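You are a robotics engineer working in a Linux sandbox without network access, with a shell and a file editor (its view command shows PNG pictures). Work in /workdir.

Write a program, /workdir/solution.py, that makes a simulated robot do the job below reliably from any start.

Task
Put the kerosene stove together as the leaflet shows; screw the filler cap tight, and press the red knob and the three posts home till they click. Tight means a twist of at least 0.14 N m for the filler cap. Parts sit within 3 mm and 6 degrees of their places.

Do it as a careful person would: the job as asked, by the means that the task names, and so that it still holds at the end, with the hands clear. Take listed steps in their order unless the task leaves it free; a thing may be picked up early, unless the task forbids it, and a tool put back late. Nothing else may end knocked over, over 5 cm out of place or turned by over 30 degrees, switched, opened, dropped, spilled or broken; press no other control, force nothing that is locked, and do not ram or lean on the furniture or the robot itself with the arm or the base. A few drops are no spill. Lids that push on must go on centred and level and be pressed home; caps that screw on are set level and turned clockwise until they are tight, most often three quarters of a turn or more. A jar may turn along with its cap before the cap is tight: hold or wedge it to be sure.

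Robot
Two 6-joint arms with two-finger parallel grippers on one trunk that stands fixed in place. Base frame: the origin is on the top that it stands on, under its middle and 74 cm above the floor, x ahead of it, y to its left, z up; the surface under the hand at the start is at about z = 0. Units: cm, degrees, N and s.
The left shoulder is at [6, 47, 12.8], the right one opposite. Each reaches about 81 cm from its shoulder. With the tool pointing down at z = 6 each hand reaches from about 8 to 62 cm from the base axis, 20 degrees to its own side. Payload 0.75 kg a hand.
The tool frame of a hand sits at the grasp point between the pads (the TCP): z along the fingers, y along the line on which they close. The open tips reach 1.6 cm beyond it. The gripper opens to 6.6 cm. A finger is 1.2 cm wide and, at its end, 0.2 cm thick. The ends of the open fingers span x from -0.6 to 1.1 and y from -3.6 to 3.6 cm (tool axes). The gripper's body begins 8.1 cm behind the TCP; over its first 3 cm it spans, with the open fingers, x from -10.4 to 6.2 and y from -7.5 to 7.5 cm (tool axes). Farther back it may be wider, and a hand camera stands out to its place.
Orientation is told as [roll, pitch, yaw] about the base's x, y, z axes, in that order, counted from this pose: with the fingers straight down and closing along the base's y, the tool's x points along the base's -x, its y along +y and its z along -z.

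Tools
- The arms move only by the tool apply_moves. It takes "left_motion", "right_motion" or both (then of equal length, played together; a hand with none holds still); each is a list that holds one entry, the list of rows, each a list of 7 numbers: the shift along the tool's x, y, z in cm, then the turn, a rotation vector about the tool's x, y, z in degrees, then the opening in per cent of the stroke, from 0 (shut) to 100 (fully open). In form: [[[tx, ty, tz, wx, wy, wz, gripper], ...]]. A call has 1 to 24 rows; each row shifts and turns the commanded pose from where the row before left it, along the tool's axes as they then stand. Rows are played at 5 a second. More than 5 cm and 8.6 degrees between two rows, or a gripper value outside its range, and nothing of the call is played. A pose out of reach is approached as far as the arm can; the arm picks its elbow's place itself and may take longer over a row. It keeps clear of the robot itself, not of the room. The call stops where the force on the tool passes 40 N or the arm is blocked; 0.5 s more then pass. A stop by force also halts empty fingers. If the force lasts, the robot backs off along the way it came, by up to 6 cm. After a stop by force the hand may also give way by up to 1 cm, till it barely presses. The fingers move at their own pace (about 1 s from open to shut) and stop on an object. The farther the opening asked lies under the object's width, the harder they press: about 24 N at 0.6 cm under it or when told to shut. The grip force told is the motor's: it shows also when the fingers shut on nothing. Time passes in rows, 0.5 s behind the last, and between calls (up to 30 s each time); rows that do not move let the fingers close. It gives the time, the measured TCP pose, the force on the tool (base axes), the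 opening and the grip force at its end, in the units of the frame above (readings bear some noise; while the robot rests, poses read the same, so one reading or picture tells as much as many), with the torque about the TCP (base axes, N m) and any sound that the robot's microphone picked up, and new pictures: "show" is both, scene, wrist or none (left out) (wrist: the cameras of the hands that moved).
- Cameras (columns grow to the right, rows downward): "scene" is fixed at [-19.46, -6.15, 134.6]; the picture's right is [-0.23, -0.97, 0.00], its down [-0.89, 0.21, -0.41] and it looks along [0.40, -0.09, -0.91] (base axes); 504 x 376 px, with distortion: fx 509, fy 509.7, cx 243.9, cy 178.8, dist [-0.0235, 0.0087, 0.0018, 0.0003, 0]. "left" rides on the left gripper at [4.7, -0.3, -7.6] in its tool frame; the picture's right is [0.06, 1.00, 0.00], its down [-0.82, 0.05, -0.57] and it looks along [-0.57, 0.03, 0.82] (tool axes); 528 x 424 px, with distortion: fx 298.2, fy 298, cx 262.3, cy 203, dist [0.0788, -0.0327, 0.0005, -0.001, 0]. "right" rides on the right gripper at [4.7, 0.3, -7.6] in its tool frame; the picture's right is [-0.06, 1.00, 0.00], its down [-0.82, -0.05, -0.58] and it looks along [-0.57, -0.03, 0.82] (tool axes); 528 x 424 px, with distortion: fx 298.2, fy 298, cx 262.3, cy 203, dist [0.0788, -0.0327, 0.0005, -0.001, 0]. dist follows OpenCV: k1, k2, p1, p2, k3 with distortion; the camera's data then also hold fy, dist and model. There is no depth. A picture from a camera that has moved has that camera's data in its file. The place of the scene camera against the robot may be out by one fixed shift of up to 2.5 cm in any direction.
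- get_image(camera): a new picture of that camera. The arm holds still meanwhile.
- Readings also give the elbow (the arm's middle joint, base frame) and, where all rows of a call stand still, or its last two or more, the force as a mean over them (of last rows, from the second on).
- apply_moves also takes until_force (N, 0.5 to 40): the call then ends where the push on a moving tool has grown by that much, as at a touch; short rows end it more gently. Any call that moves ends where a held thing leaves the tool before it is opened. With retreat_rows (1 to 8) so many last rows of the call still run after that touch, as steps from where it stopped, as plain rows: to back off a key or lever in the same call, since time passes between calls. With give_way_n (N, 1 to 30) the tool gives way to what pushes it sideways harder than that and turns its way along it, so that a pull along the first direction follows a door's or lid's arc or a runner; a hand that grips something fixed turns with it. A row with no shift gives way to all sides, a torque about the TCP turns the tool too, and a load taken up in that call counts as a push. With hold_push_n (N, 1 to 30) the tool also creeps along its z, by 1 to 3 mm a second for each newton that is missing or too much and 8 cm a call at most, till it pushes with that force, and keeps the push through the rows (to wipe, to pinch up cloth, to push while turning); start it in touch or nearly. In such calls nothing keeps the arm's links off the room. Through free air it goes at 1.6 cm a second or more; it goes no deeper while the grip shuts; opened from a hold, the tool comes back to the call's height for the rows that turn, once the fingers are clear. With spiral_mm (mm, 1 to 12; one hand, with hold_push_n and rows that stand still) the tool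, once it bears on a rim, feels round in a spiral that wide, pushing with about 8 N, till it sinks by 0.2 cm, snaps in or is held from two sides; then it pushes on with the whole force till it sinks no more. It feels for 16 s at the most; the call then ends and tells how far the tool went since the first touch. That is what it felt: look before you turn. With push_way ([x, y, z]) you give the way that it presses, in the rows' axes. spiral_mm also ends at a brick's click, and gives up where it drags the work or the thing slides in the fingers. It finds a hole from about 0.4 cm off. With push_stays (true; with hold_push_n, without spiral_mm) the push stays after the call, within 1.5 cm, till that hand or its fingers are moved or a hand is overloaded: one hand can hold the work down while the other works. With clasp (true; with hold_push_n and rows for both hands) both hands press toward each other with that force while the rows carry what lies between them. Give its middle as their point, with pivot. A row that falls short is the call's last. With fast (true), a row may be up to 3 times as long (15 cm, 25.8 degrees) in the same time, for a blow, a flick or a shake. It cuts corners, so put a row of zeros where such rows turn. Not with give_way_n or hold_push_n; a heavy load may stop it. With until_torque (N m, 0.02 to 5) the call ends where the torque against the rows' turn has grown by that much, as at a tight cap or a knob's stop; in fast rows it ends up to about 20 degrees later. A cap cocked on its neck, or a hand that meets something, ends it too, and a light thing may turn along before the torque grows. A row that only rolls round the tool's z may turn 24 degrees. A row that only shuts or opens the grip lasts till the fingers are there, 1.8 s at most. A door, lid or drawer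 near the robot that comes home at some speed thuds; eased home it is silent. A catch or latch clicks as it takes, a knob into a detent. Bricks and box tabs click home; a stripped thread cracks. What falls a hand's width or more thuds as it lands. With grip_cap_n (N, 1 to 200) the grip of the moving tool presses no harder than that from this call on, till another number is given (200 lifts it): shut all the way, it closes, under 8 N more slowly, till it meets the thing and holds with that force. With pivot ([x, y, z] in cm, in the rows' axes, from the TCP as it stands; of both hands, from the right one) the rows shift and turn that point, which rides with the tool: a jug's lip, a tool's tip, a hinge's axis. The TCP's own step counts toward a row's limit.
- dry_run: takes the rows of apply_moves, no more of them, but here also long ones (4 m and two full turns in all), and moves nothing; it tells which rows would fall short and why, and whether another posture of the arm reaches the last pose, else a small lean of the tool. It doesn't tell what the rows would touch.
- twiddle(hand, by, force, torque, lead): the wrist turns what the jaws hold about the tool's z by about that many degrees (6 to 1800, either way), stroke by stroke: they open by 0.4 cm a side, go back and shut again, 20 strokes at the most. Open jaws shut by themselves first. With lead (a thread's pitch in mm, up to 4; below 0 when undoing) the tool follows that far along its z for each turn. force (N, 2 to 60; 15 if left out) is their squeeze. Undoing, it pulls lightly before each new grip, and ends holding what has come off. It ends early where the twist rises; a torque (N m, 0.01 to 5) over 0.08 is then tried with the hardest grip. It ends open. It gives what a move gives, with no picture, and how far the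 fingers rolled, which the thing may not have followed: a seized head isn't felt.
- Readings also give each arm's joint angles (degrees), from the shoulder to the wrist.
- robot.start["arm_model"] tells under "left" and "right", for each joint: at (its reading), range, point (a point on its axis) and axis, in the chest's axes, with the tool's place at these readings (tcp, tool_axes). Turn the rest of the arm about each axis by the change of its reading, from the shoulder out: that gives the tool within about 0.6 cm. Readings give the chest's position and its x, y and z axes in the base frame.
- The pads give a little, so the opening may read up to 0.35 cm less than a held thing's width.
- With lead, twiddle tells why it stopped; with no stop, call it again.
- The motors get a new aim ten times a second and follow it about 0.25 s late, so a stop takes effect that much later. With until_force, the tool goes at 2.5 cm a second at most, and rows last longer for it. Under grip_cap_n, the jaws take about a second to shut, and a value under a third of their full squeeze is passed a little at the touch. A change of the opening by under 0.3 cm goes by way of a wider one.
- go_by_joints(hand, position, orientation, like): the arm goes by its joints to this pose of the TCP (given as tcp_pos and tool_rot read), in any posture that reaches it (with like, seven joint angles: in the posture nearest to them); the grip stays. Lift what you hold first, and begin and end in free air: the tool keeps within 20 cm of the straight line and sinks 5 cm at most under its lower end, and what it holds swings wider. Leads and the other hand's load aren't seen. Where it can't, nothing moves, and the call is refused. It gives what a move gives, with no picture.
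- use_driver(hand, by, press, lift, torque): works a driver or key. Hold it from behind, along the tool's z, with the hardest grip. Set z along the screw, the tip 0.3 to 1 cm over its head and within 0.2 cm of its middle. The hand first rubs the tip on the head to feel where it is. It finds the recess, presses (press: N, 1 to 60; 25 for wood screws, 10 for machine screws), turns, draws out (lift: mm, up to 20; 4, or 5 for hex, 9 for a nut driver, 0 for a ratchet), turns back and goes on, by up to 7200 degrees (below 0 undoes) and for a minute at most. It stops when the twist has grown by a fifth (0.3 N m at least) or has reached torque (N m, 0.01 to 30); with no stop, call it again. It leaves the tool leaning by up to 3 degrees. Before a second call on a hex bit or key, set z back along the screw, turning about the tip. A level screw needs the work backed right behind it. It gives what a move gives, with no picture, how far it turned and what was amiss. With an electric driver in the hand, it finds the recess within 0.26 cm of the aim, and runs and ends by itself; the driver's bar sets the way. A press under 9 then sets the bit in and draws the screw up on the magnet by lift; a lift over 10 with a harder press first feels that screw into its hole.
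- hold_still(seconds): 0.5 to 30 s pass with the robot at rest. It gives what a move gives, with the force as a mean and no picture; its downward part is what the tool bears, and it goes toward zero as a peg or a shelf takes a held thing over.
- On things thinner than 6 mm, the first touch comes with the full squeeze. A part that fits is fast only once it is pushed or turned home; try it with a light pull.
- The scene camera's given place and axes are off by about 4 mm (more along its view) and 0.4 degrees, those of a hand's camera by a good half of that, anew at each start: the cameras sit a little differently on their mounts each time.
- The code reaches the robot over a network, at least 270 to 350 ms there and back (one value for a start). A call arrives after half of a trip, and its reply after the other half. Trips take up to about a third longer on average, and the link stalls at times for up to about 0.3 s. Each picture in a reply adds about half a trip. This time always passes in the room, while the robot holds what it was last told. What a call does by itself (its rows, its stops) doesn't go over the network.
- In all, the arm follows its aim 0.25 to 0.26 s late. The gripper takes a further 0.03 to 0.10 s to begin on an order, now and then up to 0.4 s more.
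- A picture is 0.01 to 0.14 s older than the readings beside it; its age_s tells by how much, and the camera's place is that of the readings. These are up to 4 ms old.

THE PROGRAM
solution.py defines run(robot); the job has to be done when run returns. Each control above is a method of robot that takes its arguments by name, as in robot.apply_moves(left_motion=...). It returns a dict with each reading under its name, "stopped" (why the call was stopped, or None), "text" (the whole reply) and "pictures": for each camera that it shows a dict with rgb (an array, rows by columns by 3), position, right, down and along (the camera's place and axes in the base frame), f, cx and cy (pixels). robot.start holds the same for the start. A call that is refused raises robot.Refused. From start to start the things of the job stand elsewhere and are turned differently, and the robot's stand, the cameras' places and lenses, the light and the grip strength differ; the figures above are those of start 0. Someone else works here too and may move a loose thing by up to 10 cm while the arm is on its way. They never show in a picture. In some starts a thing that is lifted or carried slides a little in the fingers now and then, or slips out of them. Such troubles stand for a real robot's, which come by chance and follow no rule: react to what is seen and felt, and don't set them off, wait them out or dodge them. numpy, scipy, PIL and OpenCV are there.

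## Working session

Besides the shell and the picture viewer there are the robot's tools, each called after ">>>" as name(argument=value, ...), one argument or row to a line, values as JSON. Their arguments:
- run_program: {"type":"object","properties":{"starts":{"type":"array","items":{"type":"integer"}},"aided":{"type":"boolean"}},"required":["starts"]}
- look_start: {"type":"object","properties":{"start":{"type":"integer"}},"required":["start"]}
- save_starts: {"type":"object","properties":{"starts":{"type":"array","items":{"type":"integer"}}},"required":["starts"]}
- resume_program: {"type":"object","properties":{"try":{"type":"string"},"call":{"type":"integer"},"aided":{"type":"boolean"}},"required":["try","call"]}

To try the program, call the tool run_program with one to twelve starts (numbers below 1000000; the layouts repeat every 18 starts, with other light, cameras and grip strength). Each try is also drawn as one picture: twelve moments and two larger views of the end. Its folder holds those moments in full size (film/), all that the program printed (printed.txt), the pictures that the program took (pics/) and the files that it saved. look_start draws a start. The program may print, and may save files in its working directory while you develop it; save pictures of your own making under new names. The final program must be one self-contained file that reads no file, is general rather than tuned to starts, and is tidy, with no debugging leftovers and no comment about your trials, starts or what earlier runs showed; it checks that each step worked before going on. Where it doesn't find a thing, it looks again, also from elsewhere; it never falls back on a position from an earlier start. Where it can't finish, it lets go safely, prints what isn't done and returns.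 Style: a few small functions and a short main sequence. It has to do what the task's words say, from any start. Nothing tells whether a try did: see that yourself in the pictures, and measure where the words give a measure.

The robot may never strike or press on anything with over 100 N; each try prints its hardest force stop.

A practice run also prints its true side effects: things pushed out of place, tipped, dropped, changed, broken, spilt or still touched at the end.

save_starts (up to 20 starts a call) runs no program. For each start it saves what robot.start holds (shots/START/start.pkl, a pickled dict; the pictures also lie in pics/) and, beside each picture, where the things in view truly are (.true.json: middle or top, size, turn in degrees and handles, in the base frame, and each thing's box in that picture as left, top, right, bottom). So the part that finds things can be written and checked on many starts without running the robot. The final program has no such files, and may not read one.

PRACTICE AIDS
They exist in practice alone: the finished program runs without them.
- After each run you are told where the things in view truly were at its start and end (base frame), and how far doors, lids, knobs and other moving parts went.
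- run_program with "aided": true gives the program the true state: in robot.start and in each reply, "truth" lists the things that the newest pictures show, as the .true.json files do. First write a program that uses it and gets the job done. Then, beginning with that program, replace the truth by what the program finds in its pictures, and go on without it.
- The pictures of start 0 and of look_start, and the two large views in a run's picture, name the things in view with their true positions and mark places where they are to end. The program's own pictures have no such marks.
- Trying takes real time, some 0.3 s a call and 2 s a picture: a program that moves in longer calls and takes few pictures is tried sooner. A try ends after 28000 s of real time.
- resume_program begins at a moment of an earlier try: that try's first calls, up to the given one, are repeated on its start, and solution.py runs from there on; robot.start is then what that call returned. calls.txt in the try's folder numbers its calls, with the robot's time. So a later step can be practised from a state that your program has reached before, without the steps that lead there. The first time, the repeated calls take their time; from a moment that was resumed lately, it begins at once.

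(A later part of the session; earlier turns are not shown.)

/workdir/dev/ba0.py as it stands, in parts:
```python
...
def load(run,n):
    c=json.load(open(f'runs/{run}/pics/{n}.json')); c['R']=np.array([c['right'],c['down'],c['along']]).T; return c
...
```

>>> run_program(
  starts=[92,93,94,95],
  aided=true,
)

```text
start 92: the program ran to its end; ended at 2976 s after 1603 calls; force stops 0; side effects: stove filler on the floor; picture: runs/029_start92/film.png
truly, at the start (base frame, cm): stove tank middle [32.2, -23.6, 4.3], turned -89.0 degrees; wick tube middle [18.5, 8.5, 3.1], turned 60.0 degrees; wick tube middle [15.9, 4.2, 3.1], turned 60.0 degrees; wick tube middle [13.4, -0.1, 3.1], turned 60.0 degrees; wick tube middle [10.9, -4.4, 3.1], turned 60.0 degrees; wick tube middle [19.8, 1.9, 3.1], turned 60.0 degrees; wick tube middle [17.3, -2.4, 3.1], turned 60.0 degrees; burner plate middle [40.1, -3.9, 1.0], turned -91.0 degrees; narrow sleeve middle [35.1, 7.4, 3.6], turned 88.0 degrees; wide sleeve middle [53.5, -62.9, 3.6], turned 108.0 degrees; heat shield middle [20.8, -59.2, 3.0], turned 93.0 degrees; flame spreader middle [47.4, -20.0, 1.2], turned 95.0 degrees; pot ring middle [39.5, -45.0, 1.2], turned -90.0 degrees; steel post middle [25.9, 2.4, 7.2], turned 60.0 degrees; steel post middle [22.9, -2.8, 7.2], turned 60.0 degrees; steel post middle [19.8, -8.0, 7.2], turned 60.0 degrees
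truly, at the end (base frame, cm): stove tank middle [32.2, -23.6, 4.3], turned -89.0 degrees; wick tube middle [18.4, 8.5, 3.1], turned 60.0 degrees; wick tube middle [32.6, -31.6, 7.6], turned -103.0 degrees; wick tube middle [13.4, -0.2, 3.1], turned 60.0 degrees; wick tube middle [-2.2, -21.5, 0.6], turned 49.0 degrees; wick tube middle [19.8, 1.9, 3.1], turned 60.0 degrees; wick tube middle [17.3, -2.4, 3.1], turned 60.0 degrees; burner plate middle [40.1, -3.9, 1.0], turned -91.0 degrees; narrow sleeve middle [35.1, 7.4, 3.6], turned 88.0 degrees; wide sleeve middle [53.5, -62.9, 3.6], turned 108.0 degrees; heat shield middle [20.8, -59.2, 3.0], turned 93.0 degrees; flame spreader middle [47.4, -20.0, 1.2], turned 95.0 degrees; pot ring middle [39.5, -45.0, 1.2], turned -90.0 degrees; steel post middle [25.9, 2.4, 7.2], turned 60.0 degrees; steel post middle [22.8, -2.8, 7.2], turned 60.0 degrees; steel post middle [36.1, -16.5, 11.7], turned -50.0 degrees

start 93: the program ran to its end; ended at 2384 s after 1210 calls; force stops 0; side effects: none; picture: runs/029_start93/film.png
truly, at the start (base frame, cm): stove tank middle [33.0, -18.0, 4.3], turned -90.0 degrees; wick tube middle [24.5, 12.1, 3.1], turned 85.0 degrees; wick tube middle [24.0, 7.1, 3.1], turned 85.0 degrees; wick tube middle [23.6, 2.2, 3.1], turned 85.0 degrees; wick tube middle [23.1, -2.8, 3.1], turned 85.0 degrees; wick tube middle [28.5, 6.7, 3.1], turned 85.0 degrees; wick tube middle [28.0, 1.7, 3.1], turned 85.0 degrees; burner plate middle [45.2, 0.9, 1.0], turned -88.0 degrees; narrow sleeve middle [43.5, 14.3, 3.6], turned 92.0 degrees; wide sleeve middle [42.3, -55.4, 3.6], turned 93.0 degrees; heat shield middle [21.7, -56.7, 3.0], turned 88.0 degrees; flame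 spreader middle [48.4, -14.0, 1.2], turned 107.0 degrees; pot ring middle [41.5, -39.3, 1.2], turned -91.0 degrees; steel post middle [33.8, 9.8, 7.2], turned 85.0 degrees; steel post middle [33.2, 3.8, 7.2], turned 85.0 degrees; steel post middle [32.7, -2.2, 7.2], turned 85.0 degrees
truly, at the end (base frame, cm): stove tank middle [33.0, -18.0, 4.3], turned -90.0 degrees; wick tube middle [24.2, 11.7, 3.1], turned 86.0 degrees; wick tube middle [23.5, 1.7, 3.1], turned 86.0 degrees; wick tube middle [8.7, -22.2, 0.6], turned -140.0 degrees; wick tube middle [28.4, 6.3, 3.1], turned 86.0 degrees; wick tube middle [28.0, 1.4, 3.1], turned 86.0 degrees; burner plate middle [45.2, 0.9, 1.0], turned -88.0 degrees; narrow sleeve middle [43.5, 14.3, 3.6], turned 92.0 degrees; wide sleeve middle [42.3, -55.4, 3.6], turned 93.0 degrees; heat shield middle [21.7, -56.7, 3.0], turned 88.0 degrees; flame spreader middle [48.4, -14.0, 1.2], turned 107.0 degrees; pot ring middle [41.5, -39.3, 1.2], turned -91.0 degrees; steel post middle [33.6, 9.5, 7.2], turned 86.0 degrees; steel post middle [33.2, 3.5, 7.2], turned 86.0 degrees; steel post middle [35.2, -6.7, 6.7], turned 49.0 degrees; filler cap middle [29.0, -11.2, 6.8], turned -67.0 degrees

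start 94: the program ran to its end; ended at 1719 s after 951 calls; force stops 0; side effects: stove filler on the floor; picture: runs/029_start94/film.png
truly, at the start (base frame, cm): stove tank middle [33.0, -18.0, 4.3], turned -90.0 degrees; wick tube middle [17.4, 14.3, 3.1], turned 65.0 degrees; wick tube middle [15.3, 9.8, 3.1], turned 65.0 degrees; wick tube middle [13.1, 5.3, 3.1], turned 65.0 degrees; wick tube middle [11.0, 0.7, 3.1], turned 65.0 degrees; wick tube middle [19.3, 7.9, 3.1], turned 65.0 degrees; wick tube middle [17.2, 3.3, 3.1], turned 65.0 degrees; burner plate middle [39.6, 0.9, 1.0], turned -89.0 degrees; narrow sleeve middle [39.7, 13.3, 3.6], turned 83.0 degrees; wide sleeve middle [43.5, -58.7, 3.6], turned 79.0 degrees; heat shield middle [27.3, -56.7, 3.0], turned 99.0 degrees; flame spreader middle [48.4, -22.3, 1.2], turned 82.0 degrees; pot ring middle [38.7, -39.4, 1.2], turned -90.0 degrees; steel post middle [25.3, 8.9, 7.2], turned 65.0 degrees; steel post middle [22.8, 3.5, 7.2], turned 65.0 degrees; steel post middle [20.2, -1.9, 7.2], turned 65.0 degrees
truly, at the end (base frame, cm): stove tank middle [33.0, -18.0, 4.3], turned -90.0 degrees; wick tube middle [17.4, 14.3, 3.1], turned 65.0 degrees; wick tube middle [30.1, -19.7, 7.6], turned 77.0 degrees; wick tube middle [13.1, 5.2, 3.1], turned 65.0 degrees; wick tube middle [16.4, -27.9, 2.6], turned 105.0 degrees; wick tube middle [19.4, 7.6, 3.1], turned 54.0 degrees; wick tube middle [17.2, 3.3, 3.1], turned 65.0 degrees; burner plate middle [39.6, 0.9, 1.0], turned -89.0 degrees; narrow sleeve middle [39.7, 13.3, 3.6], turned 83.0 degrees; wide sleeve middle [43.5, -58.7, 3.6], turned 79.0 degrees; heat shield middle [27.3, -56.7, 3.0], turned 99.0 degrees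; flame spreader middle [48.4, -22.3, 1.2], turned 82.0 degrees; pot ring middle [38.7, -39.4, 1.2], turned -90.0 degrees; steel post middle [25.3, 8.9, 7.2], turned 65.0 degrees; steel post middle [22.8, 3.5, 7.2], turned 65.0 degrees; steel post middle [37.1, -11.0, 11.7], turned -60.0 degrees

start 95: the program ran to its end; ended at 707 s after 353 calls; force stops 0; side effects: stove wick3 is still touched; picture: runs/029_start95/film.png
truly, at the start (base frame, cm): stove tank middle [31.5, -18.6, 4.3], turned -88.0 degrees; wick tube middle [19.2, 16.5, 3.1], turned 72.0 degrees; wick tube middle [17.7, 11.7, 3.1], turned 72.0 degrees; wick tube middle [16.1, 7.0, 3.1], turned 72.0 degrees; wick tube middle [14.5, 2.2, 3.1], turned 72.0 degrees; wick tube middle [21.9, 10.3, 3.1], turned 72.0 degrees; wick tube middle [20.4, 5.6, 3.1], turned 72.0 degrees; burner plate middle [43.9, 1.3, 1.0], turned -93.0 degrees; narrow sleeve middle [44.7, 15.9, 3.6], turned 78.0 degrees; wide sleeve middle [40.0, -57.9, 3.6], turned 104.0 degrees; heat shield middle [21.9, -56.8, 3.0], turned 101.0 degrees; flame spreader middle [49.3, -20.5, 1.2], turned 113.0 degrees; pot ring middle [42.3, -40.8, 1.2], turned -90.0 degrees; steel post middle [27.8, 12.0, 7.2], turned 72.0 degrees; steel post middle [25.9, 6.3, 7.2], turned 72.0 degrees; steel post middle [24.0, 0.7, 7.2], turned 72.0 degrees
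truly, at the end (base frame, cm): stove tank middle [31.5, -18.6, 4.3], turned -88.0 degrees; wick tube middle [19.2, 16.5, 3.1], turned 72.0 degrees; wick tube middle [17.7, 11.8, 3.1], turned 72.0 degrees; wick tube middle [16.1, 7.0, 3.1], turned 72.0 degrees; wick tube middle [14.8, -29.8, 22.8], turned 120.0 degrees; wick tube middle [22.0, 10.4, 3.1], turned 72.0 degrees; wick tube middle [20.4, 5.6, 3.1], turned 72.0 degrees; burner plate middle [43.9, 1.3, 1.0], turned -93.0 degrees; narrow sleeve middle [44.7, 15.9, 3.6], turned 78.0 degrees; wide sleeve middle [40.0, -57.9, 3.6], turned 104.0 degrees; heat shield middle [21.9, -56.8, 3.0], turned 101.0 degrees; flame spreader middle [49.3, -20.5, 1.2], turned 113.0 degrees; pot ring middle [42.3, -40.8, 1.2], turned -90.0 degrees; steel post middle [27.8, 12.1, 7.2], turned 72.0 degrees; steel post middle [25.9, 6.4, 7.2], turned 72.0 degrees; steel post middle [24.1, -0.3, 7.1], turned 70.0 degrees
```

```bash
cd /workdir; for s in 92 93 94 95; do echo == $s; grep -E "DROP|DONE|GAVE UP|TROUBLE|examined|Trace|Error|\] ends" runs/029_start$s/log.txt | cut -c1-220; done
```

```text
== 92
[73 154] DROP knob 2 [ 25.18 -42.57   7.7 ] 33.86
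[74 156] TROUBLE dropped on purpose
[114 226] ends [(np.float64(0.6006146962955382), 63), (np.float64(0.5742104378737132), 77)]
[114 226] examined [ 15.94 -42.45   0.  ] False (array([ 14.53, -42.87,   1.29]), 90)
[153 226] TROUBLE the knob lies where the fingers cannot take it
[201 254] TROUBLE the knob lies where the fingers cannot take it
[249 283] TROUBLE the knob lies where the fingers cannot take it
[296 311] TROUBLE the knob lies where the fingers cannot take it
[343 337] TROUBLE the knob lies where the fingers cannot take it
[343 337] GAVE UP knob the knob lies where the fingers cannot take it
[352 380] TROUBLE the fingers missed the cap 
[358 391] TROUBLE the cap  is not where it was
[405 484] ends [(np.float64(0.6332687471107843), 200), (np.float64(0.5387152738136674), 282)]
[405 484] examined [ 21.06 -38.6    0.  ] False (array([ 21.05, -38.49,   1.78]), 180)
[454 598] DROP cap  3 [ 31.18 -28.52  12.97] 35.47
[455 601] TROUBLE dropped on purpose
[534 740] examined [ 55.5 -40.5   0. ] False None
[547 771] examined [ 55.5 -38.    0. ] False None
[560 802] examined [ 55.5  -49.4    1.39] True None
[574 835] examined [ 54. -14.   0.] False None
[587 868] examined [ 27.22 -14.95   1.39] True None
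[600 900] examined [ 32.07 -32.35   5.08] False None
[603 909] TROUBLE the cap  is not where it was
[639 964] examined [  9.2  -37.62   0.  ] False None
[652 998] examined [ 55.   -39.9    1.39] True None
[665 1030] examined [ 55.5 -41.5   0. ] False None
[679 1064] ends [(np.float64(0.30226531316645877), 67), (np.float64(0.30547607129184334), 81)]
[679 1064] examined [ 38.5 -32.    0. ] False (array([ 38.21, -30.46,   1.8 ]), 180)
[683 1079] TROUBLE the cap  is not where it was
[762 1218] examined [ 55.5 -40.5   0. ] False None
[775 1249] examined [ 55.5 -38.    0. ] False None
[788 1281] examined [ 54. -14.   0.] False None
[801 1311] examined [ 55.73 -48.87   1.39] True None
[814 1345] examined [ 27.22 -14.95   1.39] True None
[828 1380] ends [(np.float64(0.32907340755304826), 55), (np.float64(0.38413893884378086), 46)]
[828 1380] examined [ 38.21 -30.46   1.8 ] False (array([ 39.35, -29.48,   1.39]), 90)
[828 1380] TROUBLE the cap  lies where the fingers cannot take it
[828 1380] GAVE UP cap  the cap  lies where the fingers cannot take it
[839 1410] DROP tube 3 [12.66 -4.65 16.3 ] 15.04
[840 1413] TROUBLE dropped on purpose
[846 1424] TROUBLE the tube is not where it was
[922 1561] examined [19.5   0.5   2.15] False None
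[928 1575] examined [18.5   7.    2.15] False None
[935 1590] examined [15.68  2.98  2.74] True None
[945 1613] examined [18.18  6.98  2.74] True None
[954 1632] examined [16.    2.5   2.15] False None
[963 1652] examined [10.89 -4.55  0.5 ] False None
[966 1660] TROUBLE the tube is not where it was
[1042 1800] examined [19.5   0.5   2.15] False None
[1048 1815] examined [18.5   7.    2.15] False None
[1055 1830] examined [15.68  2.98  2.74] True None
[1065 1854] examined [18.18  6.98  2.74] True None
[1074 1874] examined [13.5  -1.5   2.15] False None
[1083 1896] examined [10.89 -4.55  0.5 ] False None
[1086 1905] TROUBLE the tube is not where it was
[1162 2048] examined [19.5   0.5   2.15] False None
[1168 2063] examined [18.5   7.    2.15] False None
[1175 2079] examined [15.68  2.98  2.74] True None
[1185 2102] examined [18.18  6.98  2.74] True None
[1194 2122] examined [16.    2.5   2.15] False None
[1203 2144] examined [10.89 -4.55  0.5 ] False None
[1206 2153] TROUBLE the tube is not where it was
[1282 2295] examined [19.5   0.5   2.15] False None
[1288 2310] examined [18.5   7.    2.15] False None
[1295 2326] examined [15.68  2.98  2.74] True None
[1305 2350] examined [18.18  6.98  2.74] True None
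[1314 2369] examined [16.    2.5   2.15] False None
[1323 2390] examined [10.89 -4.55  0.5 ] False None
[1326 2400] TROUBLE the tube is not where it was
[1326 2400] GAVE UP tube the tube is not where it was
[1337 2426] DROP tube 1 [16.65  4.07 10.6 ] 6.11
[1338 2428] TROUBLE dropped on purpose
[1348 2450] TROUBLE the fingers missed the tube
[1358 2475] TROUBLE the fingers missed the tube
[1368 2499] TROUBLE the fingers missed the tube
[1374 2511] TROUBLE the tube is not where it was
[1444 2646] ends [(np.float64(0.5901458310775514), 67), (np.float64(0.5705728975744127), 92)]
[1444 2646] examined [11.88  5.79  0.59] True (array([7.8 , 9.  , 0.58]), 90)
[1461 2681] TROUBLE a pose is beyond a joint's range
[1461 2681] GAVE UP tube a pose is beyond a joint's range
[1472 2708] DROP post 6 [ 27.5  -11.63  11.19] 4.09
[1473 2710] TROUBLE dropped on purpose
[1482 2731] TROUBLE the fingers missed the post
[1492 2754] TROUBLE the fingers missed the post
[1498 2767] TROUBLE the post is not where it was
[1577 2926] examined [ 27.62 -11.62   0.  ] False (array([ 27.5 , -11.59,   0.  ]), 0)
[1603 2975] DONE post 4
== 93
[72 145] DROP knob 2 [ 28.18 -36.51   7.9 ] 34.24
[73 147] TROUBLE dropped on purpose
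[143 268] examined [ 27.37 -39.69  -0.01] False None
[147 282] TROUBLE the knob is not where it was
[217 403] examined [ 27.37 -39.69  -0.01] False None
[221 415] TROUBLE the knob is not where it was
[291 537] examined [ 27.37 -39.69  -0.01] False None
[295 550] TROUBLE the knob is not where it was
[365 672] examined [ 27.37 -39.69  -0.01] False None
[369 684] TROUBLE the knob is not where it was
[439 807] examined [ 27.37 -39.69  -0.01] False None
[442 815] TROUBLE the knob is not where it was
[442 815] GAVE UP knob the knob is not where it was
[455 843] DROP cap  3 [ 23.33 -33.38  10.09] 42.68
[456 845] TROUBLE dropped on purpose
[528 969] ends [(np.float64(0.6369996434840517), 197), (np.float64(0.5930129151350857), 281)]
[528 969] examined [ 19.67 -33.7   -0.01] False (array([ 19.67, -33.59,   1.81]), 180)
[592 1100] DONE cap  1
[600 1118] DROP tube 3 [29.39 -7.22 10.77] 5.02
[601 1120] TROUBLE dropped on purpose
[611 1141] TROUBLE the fingers missed the tube
[621 1164] TROUBLE the fingers missed the tube
[631 1186] TROUBLE the fingers missed the tube
[641 1208] TROUBLE the fingers missed the tube
[647 1220] TROUBLE the tube is not where it was
[647 1220] GAVE UP tube the tube is not where it was
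[658 1246] DROP tube 1 [25.21  6.79 11.02] 6.34
[659 1248] TROUBLE dropped on purpose
[687 1298] DONE tube 1
[695 1318] DROP post 6 [35.97 -7.15 12.3 ] 3.78
[696 1320] TROUBLE dropped on purpose
[701 1330] TROUBLE the post is not where it was
[774 1465] examined [ 26.27 -10.89   0.6 ] True None
[787 1494] examined [29.4  -4.67  2.75] True None
[800 1523] examined [28.19 -2.04  2.75] True None
[806 1537] examined [24.29  0.86  2.75] True None
[815 1557] examined [29.29  0.36  2.75] True None
[828 1585] examined [33.67 -2.92  0.5 ] False None
[831 1594] TROUBLE the post is not where it was
[904 1731] examined [ 25.31 -11.98   0.6 ] True None
[917 1762] examined [ 27.81 -10.98   0.6 ] True None
[930 1792] examined [29.4  -4.67  2.75] True None
[943 1821] examined [28.79 -2.14  2.75] True None
[949 1836] examined [24.29  0.86  2.75] True None
[962 1864] examined [33.67 -2.92  0.5 ] False None
[965 1874] TROUBLE the post is not where it was
[1038 2012] examined [29.4  -4.67  2.75] True None
[1051 2041] examined [28.79 -2.14  2.75] True None
[1057 2056] examined [24.29  0.36  2.75] True None
[1057 2056] examined [33.29 28.86  0.6 ] True None
[1057 2056] examined [43.12 28.42  0.6 ] True None
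[1070 2085] examined [33.67 -2.92  0.5 ] False None
[1073 2094] TROUBLE the post is not where it was
[1146 2234] examined [ 25.31 -11.98   0.6 ] True None
[1159 2265] examined [ 27.81 -10.98   0.6 ] True None
[1172 2295] examined [29.4  -4.67  2.75] True None
[1185 2325] examined [28.79 -2.14  2.75] True None
[1191 2339] examined [24.29  0.86  2.75] True None
[1204 2368] examined [33.67 -2.92  0.5 ] False None
[1207 2378] TROUBLE the post is not where it was
[1207 2378] GAVE UP post the post is not where it was
== 94
[72 147] DROP knob 4 [ 26.68 -27.45  10.52] 34.67
[73 149] TROUBLE dropped on purpose
[113 218] ends [(np.float64(0.3413237704193821), 126), (np.float64(0.3109494350411937), 154)]
[113 218] examined [ 29.68 -48.73   0.  ] False (array([ 29.63, -49.01,  -0.  ]), 0)
[116 227] TROUBLE the knob is not where it was
[156 297] ends [(np.float64(0.3620514154975193), 126), (np.float64(0.328828226954157), 153)]
[156 297] examined [ 29.71 -48.72  -0.  ] False (array([ 29.91, -48.89,   0.  ]), 0)
[159 308] TROUBLE the knob is not where it was
[200 379] ends [(np.float64(0.4724189400599598), 126), (np.float64(0.42055444359637023), 154)]
[200 379] examined [ 29.52 -48.25   0.  ] False (array([ 30.46, -48.74,   1.3 ]), 90)
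[215 379] TROUBLE the knob lies where the fingers cannot take it
[233 395] TROUBLE the knob lies where the fingers cannot take it
[251 409] TROUBLE the knob lies where the fingers cannot take it
[251 409] GAVE UP knob the knob lies where the fingers cannot take it
[264 447] DROP cap  4 [ 21.86 -18.29  10.29] 34.68
[265 449] TROUBLE dropped on purpose
[337 570] examined [30.5 -7.5  0. ] False None
[350 600] ends [(np.float64(0.3710622087245015), 31), (np.float64(0.37133210109891324), 31)]
[350 600] examined [28.  -8.5  0. ] False (array([29.91, -9.59,  1.39]), 90)
[350 600] TROUBLE the cap  lies where the fingers cannot take it
[353 611] TROUBLE the cap  lies where the fingers cannot take it
[356 618] TROUBLE the cap  lies where the fingers cannot take it
[359 626] TROUBLE the cap  lies where the fingers cannot take it
[361 631] TROUBLE the cap  lies where the fingers cannot take it
[361 631] GAVE UP cap  the cap  lies where the fingers cannot take it
[372 660] DROP tube 1 [10.53  1.86 10.87] 7.67
[373 662] TROUBLE dropped on purpose
[379 672] TROUBLE the rack is not where it was
[445 784] TROUBLE the rack is not where it was
[481 849] TROUBLE the rack is not where it was
[548 959] TROUBLE the tube is not where it was
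[625 1099] ends [(np.float64(0.5873666514516317), 291), (np.float64(0.4499619142304319), 367)]
[625 1099] examined [ 7.68 -9.02  0.59] True (array([ 7.43, -9.11,  0.6 ]), 90)
[680 1208] TROUBLE the tube has caught on a rim
[680 1208] GAVE UP tube the tube has caught on a rim
[700 1252] DROP tube 5 [19.56  7.29 17.81] 11.63
[701 1254] TROUBLE dropped on purpose
[709 1273] TROUBLE the fingers missed the tube
[719 1295] TROUBLE the fingers missed the tube
[725 1306] TROUBLE the tube is not where it was
[798 1432] examined [19.5   7.    2.15] False (array([19.7 ,  7.22,  2.15]), 0)
[828 1487] DONE tube 4
[836 1506] DROP post 3 [24.22 -2.87 10.55] 4.19
[837 1508] TROUBLE dropped on purpose
[846 1527] TROUBLE the fingers missed the post
[852 1539] TROUBLE the post is not where it was
[924 1669] examined [24.37 -3.01  0.  ] False (array([24.37, -2.93,  0.  ]), 0)
[951 1718] DONE post 3
== 95
[72 153] DROP knob 5 [ 27.81 -32.94  10.02] 34.68
[73 155] TROUBLE dropped on purpose
[117 239] ends [(np.float64(0.5807392822636162), 217), (np.float64(0.5768901657696326), 203)]
[117 239] examined [ 20.7  -38.46   0.  ] False (array([ 20.98, -39.51,   1.27]), 90)
[141 290] TROUBLE a pose is beyond a joint's range
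[165 335] DONE knob 2
[175 357] DROP cap  5 [ 21.34 -24.81  10.39] 34.37
[176 359] TROUBLE dropped on purpose
[222 448] ends [(np.float64(0.7459078805722282), 197), (np.float64(0.5997363628491915), 281)]
[222 448] examined [ 21.19 -24.95   0.  ] False (array([ 21.24, -24.92,  -0.02]), 0)
[225 456] TROUBLE the arm was stopped
[249 502] DONE cap  2
[257 522] DROP tube 2 [20.42 -0.55 10.29] 4.76
[258 524] TROUBLE dropped on purpose
[264 535] TROUBLE the tube is not where it was
[336 666] ends [(np.float64(0.5188781446722981), 215), (np.float64(0.45234835218453623), 252)]
[336 666] examined [20.75  0.32  2.74] True (array([20.85, -0.09,  2.77]), 90)
[347 694] TROUBLE the arm was stopped
[348 696] TROUBLE the tube cannot be brought to its seat
[349 698] TROUBLE the tube cannot be brought to its seat
[350 700] TROUBLE the tube cannot be brought to its seat
[350 700] GAVE UP tube the tube cannot be brought to its seat
[352 704] TROUBLE the tube cannot be brought to its seat
[353 706] TROUBLE the tube cannot be brought to its seat
[353 706] TROUBLE the tube cannot be brought to its seat
[353 706] TROUBLE the tube cannot be brought to its seat
[353 706] TROUBLE the tube cannot be brought to its seat
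[353 706] TROUBLE the tube cannot be brought to its seat
[353 706] GAVE UP tube the tube cannot be brought to its seat
[353 706] TROUBLE the tube cannot be brought to its seat
[353 706] TROUBLE the tube cannot be brought to its seat
[353 706] TROUBLE the tube cannot be brought to its seat
[353 706] TROUBLE the tube cannot be brought to its seat
[353 706] TROUBLE the tube cannot be brought to its seat
[353 706] TROUBLE the tube cannot be brought to its seat
[353 706] GAVE UP post the tube cannot be brought to its seat
```

```bash
cd /workdir && awk -F'[][ ]' '$2>=336 && $2<=353' runs/029_start95/log.txt | grep -v "   play" | cut -c1-250 | head -50; echo; for s in 92 93 94; do grep -B7 "fingers missed the [tp]" runs/029_start$s/log.txt | grep -E "closed" | cut -c1-100 | head -3;  grep -A12 "DROP [tp]" runs/029_start$s/log.txt | grep -E "DROP|found" | cut -c1-150; done; echo; grep -h -A1 "\] found" runs/017*/log.txt | grep -E "pre (tube|post)" | awk '{print $7}' | sort -n | awk '{a[NR]=$1} END{print a[1],a[2],a[3],a[4],a[5],a[int(NR/2)],NR}'
```

```text
[336 666]   >> apply_moves hardest press of base, trunk or arm so far: 72 N | stops so far: 2
[336 666]    fit 0.47 0.02 [24.84 -0.09  2.15] -4 False
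[336 666]    fit 0.52 0.15 [22.95  1.34  2.18] 34 True
[336 666]    fit 0.26 0.06 [22.75  0.33  2.15] -180 True
[336 666] ends [(np.float64(0.5188781446722981), 215), (np.float64(0.45234835218453623), 252)]
[336 666] view 83 survey
[336 666] view 84 survey
[336 666] view 85 survey
[336 666] examined [20.75  0.32  2.74] True (array([20.85, -0.09,  2.77]), 90)
[336 666] place [ 32.02 -27.57   5.  ] []
[336 666] place [ 24.95 -23.61   5.  ] []
[336 666] place [ 40.01 -19.36   5.  ] []
[336 666] place [ 31.8  -11.37   5.  ] []
[336 666] place [ 13.8  -31.27   0.59] [np.float64(29.261164230761835)]
[336 666] grasp tube cost 29.26 lean 120.0 heading 34.42 [20.85 -0.09  2.77]
[338 675]   >> apply_moves hardest press of base, trunk or arm so far: 72 N | stops so far: 2
[339 676]   >> apply_moves hardest press of base, trunk or arm so far: 72 N | stops so far: 2
[339 676] found 0.7 66 [-0.   -0.21  0.22 -1.35  0.01  0.  ]
[339 676] view 86 pre tube 0.70
[340 679]   >> apply_moves hardest press of base, trunk or arm so far: 72 N | stops so far: 2
[341 682]   >> apply_moves hardest press of base, trunk or arm so far: 72 N | stops so far: 2
[341 682] at grip [-0.01  0.22 -0.18 -0.37 -0.06  0.02]
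[342 684]   >> apply_moves hardest press of base, trunk or arm so far: 72 N | stops so far: 2
[342 684] closed 1.06 24.9 off [-0.16  0.06 -0.05 -0.37 -0.45 -0.01]
[343 686]   >> apply_moves hardest press of base, trunk or arm so far: 72 N | stops so far: 2
[345 691]   >> apply_moves hardest press of base, trunk or arm so far: 72 N | stops so far: 2
[346 692]   >> apply_moves hardest press of base, trunk or arm so far: 72 N | stops so far: 2
[346 692] load 0.62 62 [ 0.    0.    0.09  0.02 -0.35 -0.14] kept 0.62 slid 0.62
[347 694]   >> apply_moves right hand out of reach, approached as far as the arm can: row 2 (row 2: the arm would meet the robot's body; short by 0.9 cm and 0.0 degrees) | hardest press of base, trunk or arm so far: 72 N | stops so far: 2
[347 694] TROUBLE the arm was stopped
[348 696]   >> apply_moves hardest press of base, trunk or arm so far: 72 N | stops so far: 2
[348 696] TROUBLE the tube cannot be brought to its seat
[349 698]   >> apply_moves hardest press of base, trunk or arm so far: 72 N | stops so far: 2
[349 698] TROUBLE the tube cannot be brought to its seat
[350 700]   >> apply_moves hardest press of base, trunk or arm so far: 72 N | stops so far: 2
[350 700] TROUBLE the tube cannot be brought to its seat
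[350 700] GAVE UP tube the tube cannot be brought to its seat
[351 703]   >> apply_moves hardest press of base, trunk or arm so far: 72 N | stops so far: 2
[352 704]   >> go_by_joints hardest press of base, trunk or arm so far: 72 N | stops so far: 2
[352 704] CHECKPOINT 352 tube
[352 704] TROUBLE the tube cannot be brought to its seat
[353 706]   >> apply_moves hardest press of base, trunk or arm so far: 72 N | stops so far: 2
[353 706] TROUBLE the tube cannot be brought to its seat
[353 706] TROUBLE the tube cannot be brought to its seat
[353 706] TROUBLE the tube cannot be brought to its seat
[353 706] TROUBLE the tube cannot be brought to its seat
[353 706] TROUBLE the tube cannot be brought to its seat
[353 706] GAVE UP tube the tube cannot be brought to its seat
[353 706] CHECKPOINT 353 post
[353 706] TROUBLE the tube cannot be brought to its seat

[1347 2448] closed 0.0 18.1 off [-0.08 -0.01  0.08  0.16 -0.15 -0.29]
[1357 2473] closed 0.0 17.8 off [-0.05 -0.05 -0.14  0.05 -0.23  0.34]
[1367 2497] closed 0.0 17.8 off [-0.05 -0.05 -0.27  0.15 -0.21 -0.17]
[839 1410] DROP tube 3 [12.66 -4.65 16.3 ] 15.04
[846 1424] found 0.14 70 [ 0.06  0.    0.07  1.84 -8.01 -0.01]
[1337 2426] DROP tube 1 [16.65  4.07 10.6 ] 6.11
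[1344 2440] found 0.53 74 [ 0.09  0.12  0.02  1.26 -9.41 -0.06]
[1472 2708] DROP post 6 [ 27.5  -11.63  11.19] 4.09
[1478 2720] found 0.41 127 [ 0.01  0.02  0.04 -0.25 -9.73 -0.03]
[610 1139] closed 0.0 16.7 off [ 0.1   0.03  0.02 -0.25 -0.01 -0.06]
[620 1162] closed 0.0 16.2 off [-0.11  0.15 -0.09  0.18 -0.38  0.  ]
[630 1184] closed 0.0 16.7 off [-0.08 -0.02 -0.18  0.04 -0.32 -0.04]
[600 1118] DROP tube 3 [29.39 -7.22 10.77] 5.02
[607 1131] found 0.4 73 [ -0.02  -0.01   0.09  -0.28 -11.15  -0.02]
[658 1246] DROP tube 1 [25.21  6.79 11.02] 6.34
[665 1259] found 0.46 71 [-0.08 -0.03  0.06 -5.14  6.32  0.05]
[695 1318] DROP post 6 [35.97 -7.15 12.3 ] 3.78
[701 1330] found 0.32 127 [ 0.04  0.03  0.02  0.22 -8.91  0.01]
[708 1271] closed 0.0 16.5 off [-0.09 -0.12 -0.1   0.07 -0.17  0.1 ]
[718 1293] closed 0.0 16.6 off [-0.22 -0.   -0.34 -0.28 -0.21  0.  ]
[845 1525] closed 0.0 16.4 off [-0.01 -0.03  0.17  0.12 -0.06 -0.21]
[372 660] DROP tube 1 [10.53  1.86 10.87] 7.67
[700 1252] DROP tube 5 [19.56  7.29 17.81] 11.63
[705 1263] found 0.41 72 [ -0.02   0.03  -0.05  -0.22 -10.74  -0.02]
[836 1506] DROP post 3 [24.22 -2.87 10.55] 4.19
[842 1517] found 0.37 127 [ 0.02  0.01 -0.02 -0.42 -8.93 -0.04]

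0.38 0.40 0.41 0.42 0.44 0.53 90
```

```bash
cd /workdir && for s in 92 93 94; do grep -E "DROP|pre (tube|post)" runs/029_start$s/log.txt | cut -c1-100; done; grep -n "view" runs/029_start93/log.txt | sed -n 20,60p | cut -c1-80
```

```text
[73 154] DROP knob 2 [ 25.18 -42.57   7.7 ] 33.86
[454 598] DROP cap  3 [ 31.18 -28.52  12.97] 35.47
[834 1398] view 167 pre tube 0.53
[839 1410] DROP tube 3 [12.66 -4.65 16.3 ] 15.04
[846 1424] view 168 pre tube 0.14
[966 1660] view 206 pre tube 0.29
[1086 1905] view 244 pre tube 0.27
[1206 2153] view 282 pre tube 0.24
[1326 2400] view 320 pre tube 0.25
[1332 2414] view 321 pre tube 0.52
[1337 2426] DROP tube 1 [16.65  4.07 10.6 ] 6.11
[1344 2440] view 322 pre tube 0.53
[1354 2464] view 323 pre tube 0.50
[1364 2488] view 324 pre tube 0.52
[1374 2511] view 325 pre tube 0.29
[1447 2652] view 348 pre tube 0.58
[1467 2695] view 349 pre post 0.68
[1472 2708] DROP post 6 [ 27.5  -11.63  11.19] 4.09
[1478 2720] view 350 pre post 0.41
[1488 2744] view 351 pre post 0.41
[1498 2767] view 352 pre post 0.21
[1580 2936] view 378 pre post 0.53
[72 145] DROP knob 2 [ 28.18 -36.51   7.9 ] 34.24
[455 843] DROP cap  3 [ 23.33 -33.38  10.09] 42.68
[595 1106] view 167 pre tube 0.52
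[600 1118] DROP tube 3 [29.39 -7.22 10.77] 5.02
[607 1131] view 168 pre tube 0.40
[617 1154] view 169 pre tube 0.49
[627 1175] view 170 pre tube 0.37
[637 1198] view 171 pre tube 0.50
[647 1220] view 172 pre tube 0.14
[653 1235] view 173 pre tube 0.46
[658 1246] DROP tube 1 [25.21  6.79 11.02] 6.34
[665 1259] view 174 pre tube 0.46
[690 1305] view 180 pre post 0.59
[695 1318] DROP post 6 [35.97 -7.15 12.3 ] 3.78
[701 1330] view 181 pre post 0.32
[831 1594] view 222 pre post 0.20
[965 1874] view 264 pre post 0.18
[1073 2094] view 298 pre post 0.14
[1207 2378] view 340 pre post 0.19
[72 147] DROP knob 4 [ 26.68 -27.45  10.52] 34.67
[264 447] DROP cap  4 [ 21.86 -18.29  10.29] 34.68
[367 649] view 87 pre tube 0.57
[372 660] DROP tube 1 [10.53  1.86 10.87] 7.67
[548 959] view 138 pre tube 0.30
[628 1109] view 163 pre tube 0.52
[645 1140] view 164 pre tube 0.59
[664 1182] view 165 pre tube 0.56
[695 1240] view 169 pre tube 0.45
[700 1252] DROP tube 5 [19.56  7.29 17.81] 11.63
[705 1263] view 170 pre tube 0.41
[715 1285] view 171 pre tube 0.40
[725 1306] view 172 pre tube 0.22
[802 1445] view 196 pre tube 0.57
[831 1495] view 202 pre post 0.51
[836 1506] DROP post 3 [24.22 -2.87 10.55] 4.19
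[842 1517] view 203 pre post 0.37
[852 1539] view 204 pre post 0.35
[927 1678] view 228 pre post 0.51
97:[65 130] view 20 pre knob 0.60
170:[133 232] view 21 survey
171:[133 232] view 22 survey
172:[133 232] view 23 survey
173:[133 232] view 24 survey
174:[133 232] view 25 survey
175:[133 232] view 26 survey
176:[133 232] view 27 survey
177:[133 232] view 28 survey
178:[133 232] view 29 survey
179:[133 232] view 30 survey
180:[133 232] view 31 survey
181:[133 232] view 32 survey
182:[133 232] view 33 survey
183:[133 232] view 34 survey
184:[133 232] view 35 survey
185:[133 232] view 36 survey
186:[133 232] view 37 survey
187:[133 232] view 38 survey
188:[133 232] view 39 survey
195:[143 268] view 40 survey
196:[143 268] view 41 survey
197:[143 268] view 42 survey
202:[147 282] view 43 pre knob 0.10
266:[207 368] view 44 survey
267:[207 368] view 45 survey
268:[207 368] view 46 survey
269:[207 368] view 47 survey
270:[207 368] view 48 survey
271:[207 368] view 49 survey
272:[207 368] view 50 survey
273:[207 368] view 51 survey
274:[207 368] view 52 survey
275:[207 368] view 53 survey
276:[207 368] view 54 survey
277:[207 368] view 55 survey
278:[207 368] view 56 survey
279:[207 368] view 57 survey
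280:[207 368] view 58 survey
281:[207 368] view 59 survey
282:[207 368] view 60 survey
```

```bash
cd /workdir && for d in runs/0*; do [ -f $d/log.txt ] && { r=$(grep -o "hardest press of base, trunk or arm so far: [0-9]* N" $d/log.txt | tail -1); [ -n "$r" ] && echo $d $r; }; done; grep -n -m1 -B14 -A8 "hardest press" runs/029_start95/log.txt | cut -c1-260; awk -F'[][ ]' '$2>=220 && $2<=228' runs/029_start95/log.txt | cut -c1-260 | grep -v "view"
```

```text
runs/019_start4 hardest press of base, trunk or arm so far: 44 N
runs/027_start4 hardest press of base, trunk or arm so far: 44 N
runs/029_start95 hardest press of base, trunk or arm so far: 72 N
282-[209 408] survey cap  (array([ 21.19, -24.95]), 0)
283-[209 408] view 42 survey
284-[209 408] view 43 survey
285-[209 408] view 44 survey
286-[209 408] view 45 survey
287-[209 408] view 46 survey
288-[209 408] view 47 survey
289-[209 408] view 48 survey
290-[209 408] view 49 survey
291-[209 408] view 50 survey
292-[209 408] view 51 survey
293-[212 423]    play 26 miss [ 0.03 -0.33 -0.15  0.11  0.13  0.06] cm [-0.03  0.04  0.2 ] w 6.57 F [0.3, 0.0, 1.4]
294-[215 430]    play 21 miss [ 0.14 -0.64 -0.    0.07  0.18 -0.01] cm [-0.07 -0.04  0.25] w 6.57 F [0.2, -0.6, -0.5]
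295-[219 442]    play 39 miss [ 0.03 -0.4   0.2  -0.21  0.05  0.08] cm [-0.12 -0.08  0.04] w 6.57 F [-2.1, 0.1, -0.5]
296:[222 448]   >> apply_moves the right upper arm leant on something, up to 48 N | hardest press of base, trunk or arm so far: 47 N | stops so far: 1 | stopped in row 18 (right hand): the arm was blocked (upper arm on something outside); the commanded pose is
297-[222 448]    fit 0.74 0.44 [ 21.24 -24.93  -0.02] -44 False
298-[222 448]    fit 0.29 0.08 [ 20.82 -24.82  -0.  ] -22 True
299-[222 448]    fit 0.28 0.07 [ 20.88 -24.81  -0.  ] 169 True
300-[222 448] ends [(np.float64(0.7459078805722282), 197), (np.float64(0.5997363628491915), 281)]
301-[222 448] view 52 survey
302-[222 448] view 53 survey
303-[222 448] view 54 survey
304-[222 448] examined [ 21.19 -24.95   0.  ] False (array([ 21.24, -24.92,  -0.02]), 0)
[222 448]   >> apply_moves the right upper arm leant on something, up to 48 N | hardest press of base, trunk or arm so far: 47 N | stops so far: 1 | stopped in row 18 (right hand): the arm was blocked (upper arm on something outside); the commanded pose is now
[222 448]    fit 0.74 0.44 [ 21.24 -24.93  -0.02] -44 False
[222 448]    fit 0.29 0.08 [ 20.82 -24.82  -0.  ] -22 True
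[222 448]    fit 0.28 0.07 [ 20.88 -24.81  -0.  ] 169 True
[222 448] ends [(np.float64(0.7459078805722282), 197), (np.float64(0.5997363628491915), 281)]
[222 448] examined [ 21.19 -24.95   0.  ] False (array([ 21.24, -24.92,  -0.02]), 0)
[222 448] grasp cap  cost 2.33 lean 8.0 heading 30.56 [ 21.24 -24.92  -0.02]
[223 454]   >> go_by_joints hardest press of base, trunk or arm so far: 47 N | stops so far: 1
[225 456]   >> apply_moves the right upper arm leant on something, up to 77 N | hardest press of base, trunk or arm so far: 72 N | stops so far: 2 | stopped in row 3 (right hand): the arm was blocked (upper arm on something outside); the commanded pose is now 
[225 456] TROUBLE the arm was stopped
[226 458]   >> apply_moves the right upper arm leant on something, up to 15 N | hardest press of base, trunk or arm so far: 72 N | stops so far: 2
[226 458]    play 1 miss [-1.64 -0.39 -0.09  7.69  0.77 -6.44] cm [-1.2   1.43  0.43] w 6.57 F [0.3, -0.5, -1.3]
[227 460]   >> apply_moves hardest press of base, trunk or arm so far: 72 N | stops so far: 2
[227 460]    play 5 miss [-4.75 -0.55 -0.4   9.08  2.39 -8.03] cm [-1.23  1.08  0.81] w 6.57 F [-0.2, -0.6, -2.5]
[228 462]   >> apply_moves hardest press of base, trunk or arm so far: 72 N | stops so far: 2
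[228 462]    play 1 miss [-7.13 -0.48 -0.13  9.87  4.73 -9.39] cm [-1.28  0.86  0.72] w 6.57 F [0.5, 0.4, -2.2]
[228 462] grasp cap  cost 2.54 lean 16.0 heading 15.56 [ 21.24 -24.92  -0.02]
```

```bash
cd /workdir && cat dev/replay.py; python3 - <<'E'
import pickle, numpy as np
np.set_printoptions(precision=1, suppress=True, linewidth=200)
L=pickle.load(open('runs/029_start95/log.pkl','rb'))
for e in L:
    if e.get('call') in range(215,232) and 'name' in e and 'r' in e and e['name']!='dry_run':
        r=e['r']; print(e['call'],e['name'],r.get('right_joint angles'),r.get('right_elbow'),r.get('right_tcp_pos'),r.get('left_elbow'),r.get('left_tcp_pos'))
        if r['stopped']: print(r['stopped'])
print(L[0]['start']['arm_model']['right'])
E
grep -h "leant" runs/019_start4/log.txt runs/027_start4/log.txt | cut -c1-300
```

```text
# replay.Run(name).view(n) -> View of overlay n (with .items); .job(call) -> Job at last checkpoint before call
import sys,pickle,glob,os; sys.path.insert(0,'/workdir/dev')
import lib
from lib import *
lib.note=lambda *a:None; lib.note_view=lambda *a,**k:None; lib.note_views=lambda *a:None
class Run:
    def __init__(s,name):
        s.dir=f'/workdir/runs/{name}'; s.log=pickle.load(open(s.dir+'/log.pkl','rb'))
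        files=[f for f in sorted(glob.glob(s.dir+'/pics/*.png'),key=lambda f:int(os.path.basename(f).split('_')[0])) if not os.path.basename(f).startswith('000')]
        calls=[e for e in s.log if 'r' in e and e['r'].get('pictures')]
        files=files[len(files)-len(calls):]
        s.pics={e['call']:(f,e) for f,e in zip(files,calls)}; s.views={e['n']:e for e in s.log if 'view' in e}
    def view(s,n):
        e=s.views[n]; call=e['call']
        if e['view'] in ('survey','about'):
            call=min(s.pics,key=lambda c:norm(np.subtract(list(s.pics[c][1]['r']['pictures'].values())[0]['position'],e['pose'][:3,3]))+(1e3 if c>call else (call-c)*.002))
        f,c=s.pics[call]
        v=View(dict(list(c['r']['pictures'].values())[0],rgb=cv2.imread(f)[...,::-1].copy())); v.pose=e['pose']; v.free=np.unpackbits(e['free']).reshape(v.free.shape).astype(bool)
        v.items=e['items']; v.name=e['view']; v.call=call; v.reply=c['r']; return v
    def job(s,call):
        k=max(c for c in (int(os.path.basename(f)[:-4]) for f in glob.glob(s.dir+'/cp/*.pkl')) if c<call)
        return restore(None,f'{s.dir}/cp/{k}.pkl')
def show(ims,n=3,scale=.5):
    ims=[cv2.resize(i,None,fx=scale,fy=scale,interpolation=cv2.INTER_AREA) for i in ims]
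    while len(ims)%n: ims.append(ims[0]*0)
    cv2.imwrite('/workdir/v/a.png',np.vstack([np.hstack(ims[i:i+n]) for i in range(0,len(ims),n)]))
215 apply_moves [93.7, -19.1, 0.0, 133.6, -17.1, 68.7, 106.4] [6.31, -51.21, 43.11] [10.02, -24.38, 11.46] [10.1, 46.99, 43.13] [39.76, 47.14, 28.43]
216 apply_moves [93.7, -19.0, 0.0, 133.6, -16.9, 68.7, 106.4] [6.29, -51.1, 43.1] [9.99, -24.38, 11.43] [10.1, 46.99, 43.13] [39.76, 47.14, 28.43]
218 apply_moves [45.5, -36.9, 0.0, 133.8, 9.4, 68.4, -28.4] [-3.29, -56.39, 40.38] [18.99, -29.47, 17.66] [10.1, 46.99, 43.13] [39.76, 47.14, 28.43]
219 apply_moves [17.3, -19.1, 0.0, 134.0, 24.8, 68.3, -106.5] [2.0, -48.21, 43.11] [25.27, -32.83, 12.07] [10.1, 46.99, 43.13] [39.76, 47.14, 28.43]
220 apply_moves [17.3, -19.1, 0.0, 134.0, 24.8, 68.3, -106.5] [2.0, -48.21, 43.11] [25.27, -32.83, 12.07] [10.1, 46.99, 43.13] [39.76, 47.14, 28.43]
222 apply_moves [33.4, -67.0, 0.0, 146.0, 14.4, 61.6, -53.9] [-15.1, -60.9, 30.01] [17.58, -34.13, 20.87] [10.1, 46.99, 43.13] [39.75, 47.14, 28.43]
stopped in row 18 (right hand): the arm was blocked (upper arm on something outside); the commanded pose is now the measured one
223 go_by_joints [32.8, -67.4, 0.0, 145.8, 15.0, 61.6, -54.6] [-15.3, -60.81, 29.8] [17.55, -34.1, 21.13] [10.1, 46.99, 43.13] [39.76, 47.14, 28.43]
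225 apply_moves [33.1, -67.4, 0.0, 145.9, 6.9, 60.9, -47.6] [-15.29, -60.88, 29.79] [19.06, -35.98, 20.81] [10.1, 46.99, 43.13] [39.76, 47.13, 28.43]
stopped in row 3 (right hand): the arm was blocked (upper arm on something outside); the commanded pose is now the measured one
226 apply_moves [31.4, -67.9, 0.0, 145.8, 14.6, 61.7, -54.1] [-15.8, -60.3, 29.61] [17.86, -34.55, 21.24] [10.1, 46.99, 43.13] [39.76, 47.14, 28.43]
227 apply_moves [26.6, -65.9, 0.0, 137.2, 23.3, 69.8, -60.9] [-16.31, -58.22, 30.51] [16.57, -33.43, 26.05] [10.1, 46.99, 43.13] [39.76, 47.14, 28.43]
228 apply_moves [19.4, -66.4, 0.0, 137.1, 33.1, 74.6, -70.4] [-17.7, -55.3, 30.3] [15.29, -32.57, 26.77] [10.1, 46.99, 43.13] [39.76, 47.14, 28.43]
229 go_by_joints [19.6, -66.7, 0.0, 137.0, 32.7, 74.6, -70.4] [-17.69, -55.52, 30.1] [15.24, -32.67, 26.83] [10.1, 46.99, 43.13] [39.76, 47.14, 28.43]
231 apply_moves [62.6, -32.5, 0.0, 139.4, -9.1, 49.7, 50.5] [0.91, -56.91, 41.3] [19.93, -25.41, 14.43] [10.1, 46.99, 43.13] [39.76, 47.14, 28.43]
{'at': [36.54, -9.94, 0.0, 89.02, 0.08, 102.0, 36.27], 'range': [[-175.0, 175.0], [-104.0, 70.0], [0.0, 0.0], [2.0, 178.0], [-175.0, 175.0], [-105.0, 126.0], [-175.0, 175.0]], 'point': [[6.0, -47.0, -4.8], [6.0, -47.0, 0.0], [6.0, -47.0, 0.0], [6.55, -46.59, 30.58], [22.33, -34.9, 34.37], [30.22, -29.05, 36.27], [30.05, -29.16, 25.79]], 'axis': [[0.0, 0.0, 1.0], [-0.5954, 0.8035, 0.0], [0.0, 0.0, 0.0], [-0.5954, 0.8035, 0.0], [0.7889, 0.5846, 0.1895], [-0.5956, 0.8033, 0.0014], [-0.0159, -0.01, -0.9998]], 'slides': [False, False, False, False, False, False, False], 'tcp': [29.91, -29.25, 16.3], 'tool_axes': [[-0.9999, -0.0041, 0.0152], [-0.0043, 0.9999, -0.01], [-0.0152, -0.01, -0.9998]]}
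[85 173]   >> apply_moves the right upper arm leant on something, up to 20 N
[86 175]   >> apply_moves the right upper arm leant on something, up to 44 N | hardest press of base, trunk or arm so far: 44 N | stops so far: 1 | stopped in row 4 (right hand): the arm was blocked (upper arm on something outside); the commanded pose is now the measured one
[87 176]   >> go_by_joints the right upper arm leant on something, up to 5 N | hardest press of base, trunk or arm so far: 44 N | stops so far: 1
[89 182]   >> apply_moves the right upper arm leant on something, up to 16 N | hardest press of base, trunk or arm so far: 44 N | stops so far: 1
```

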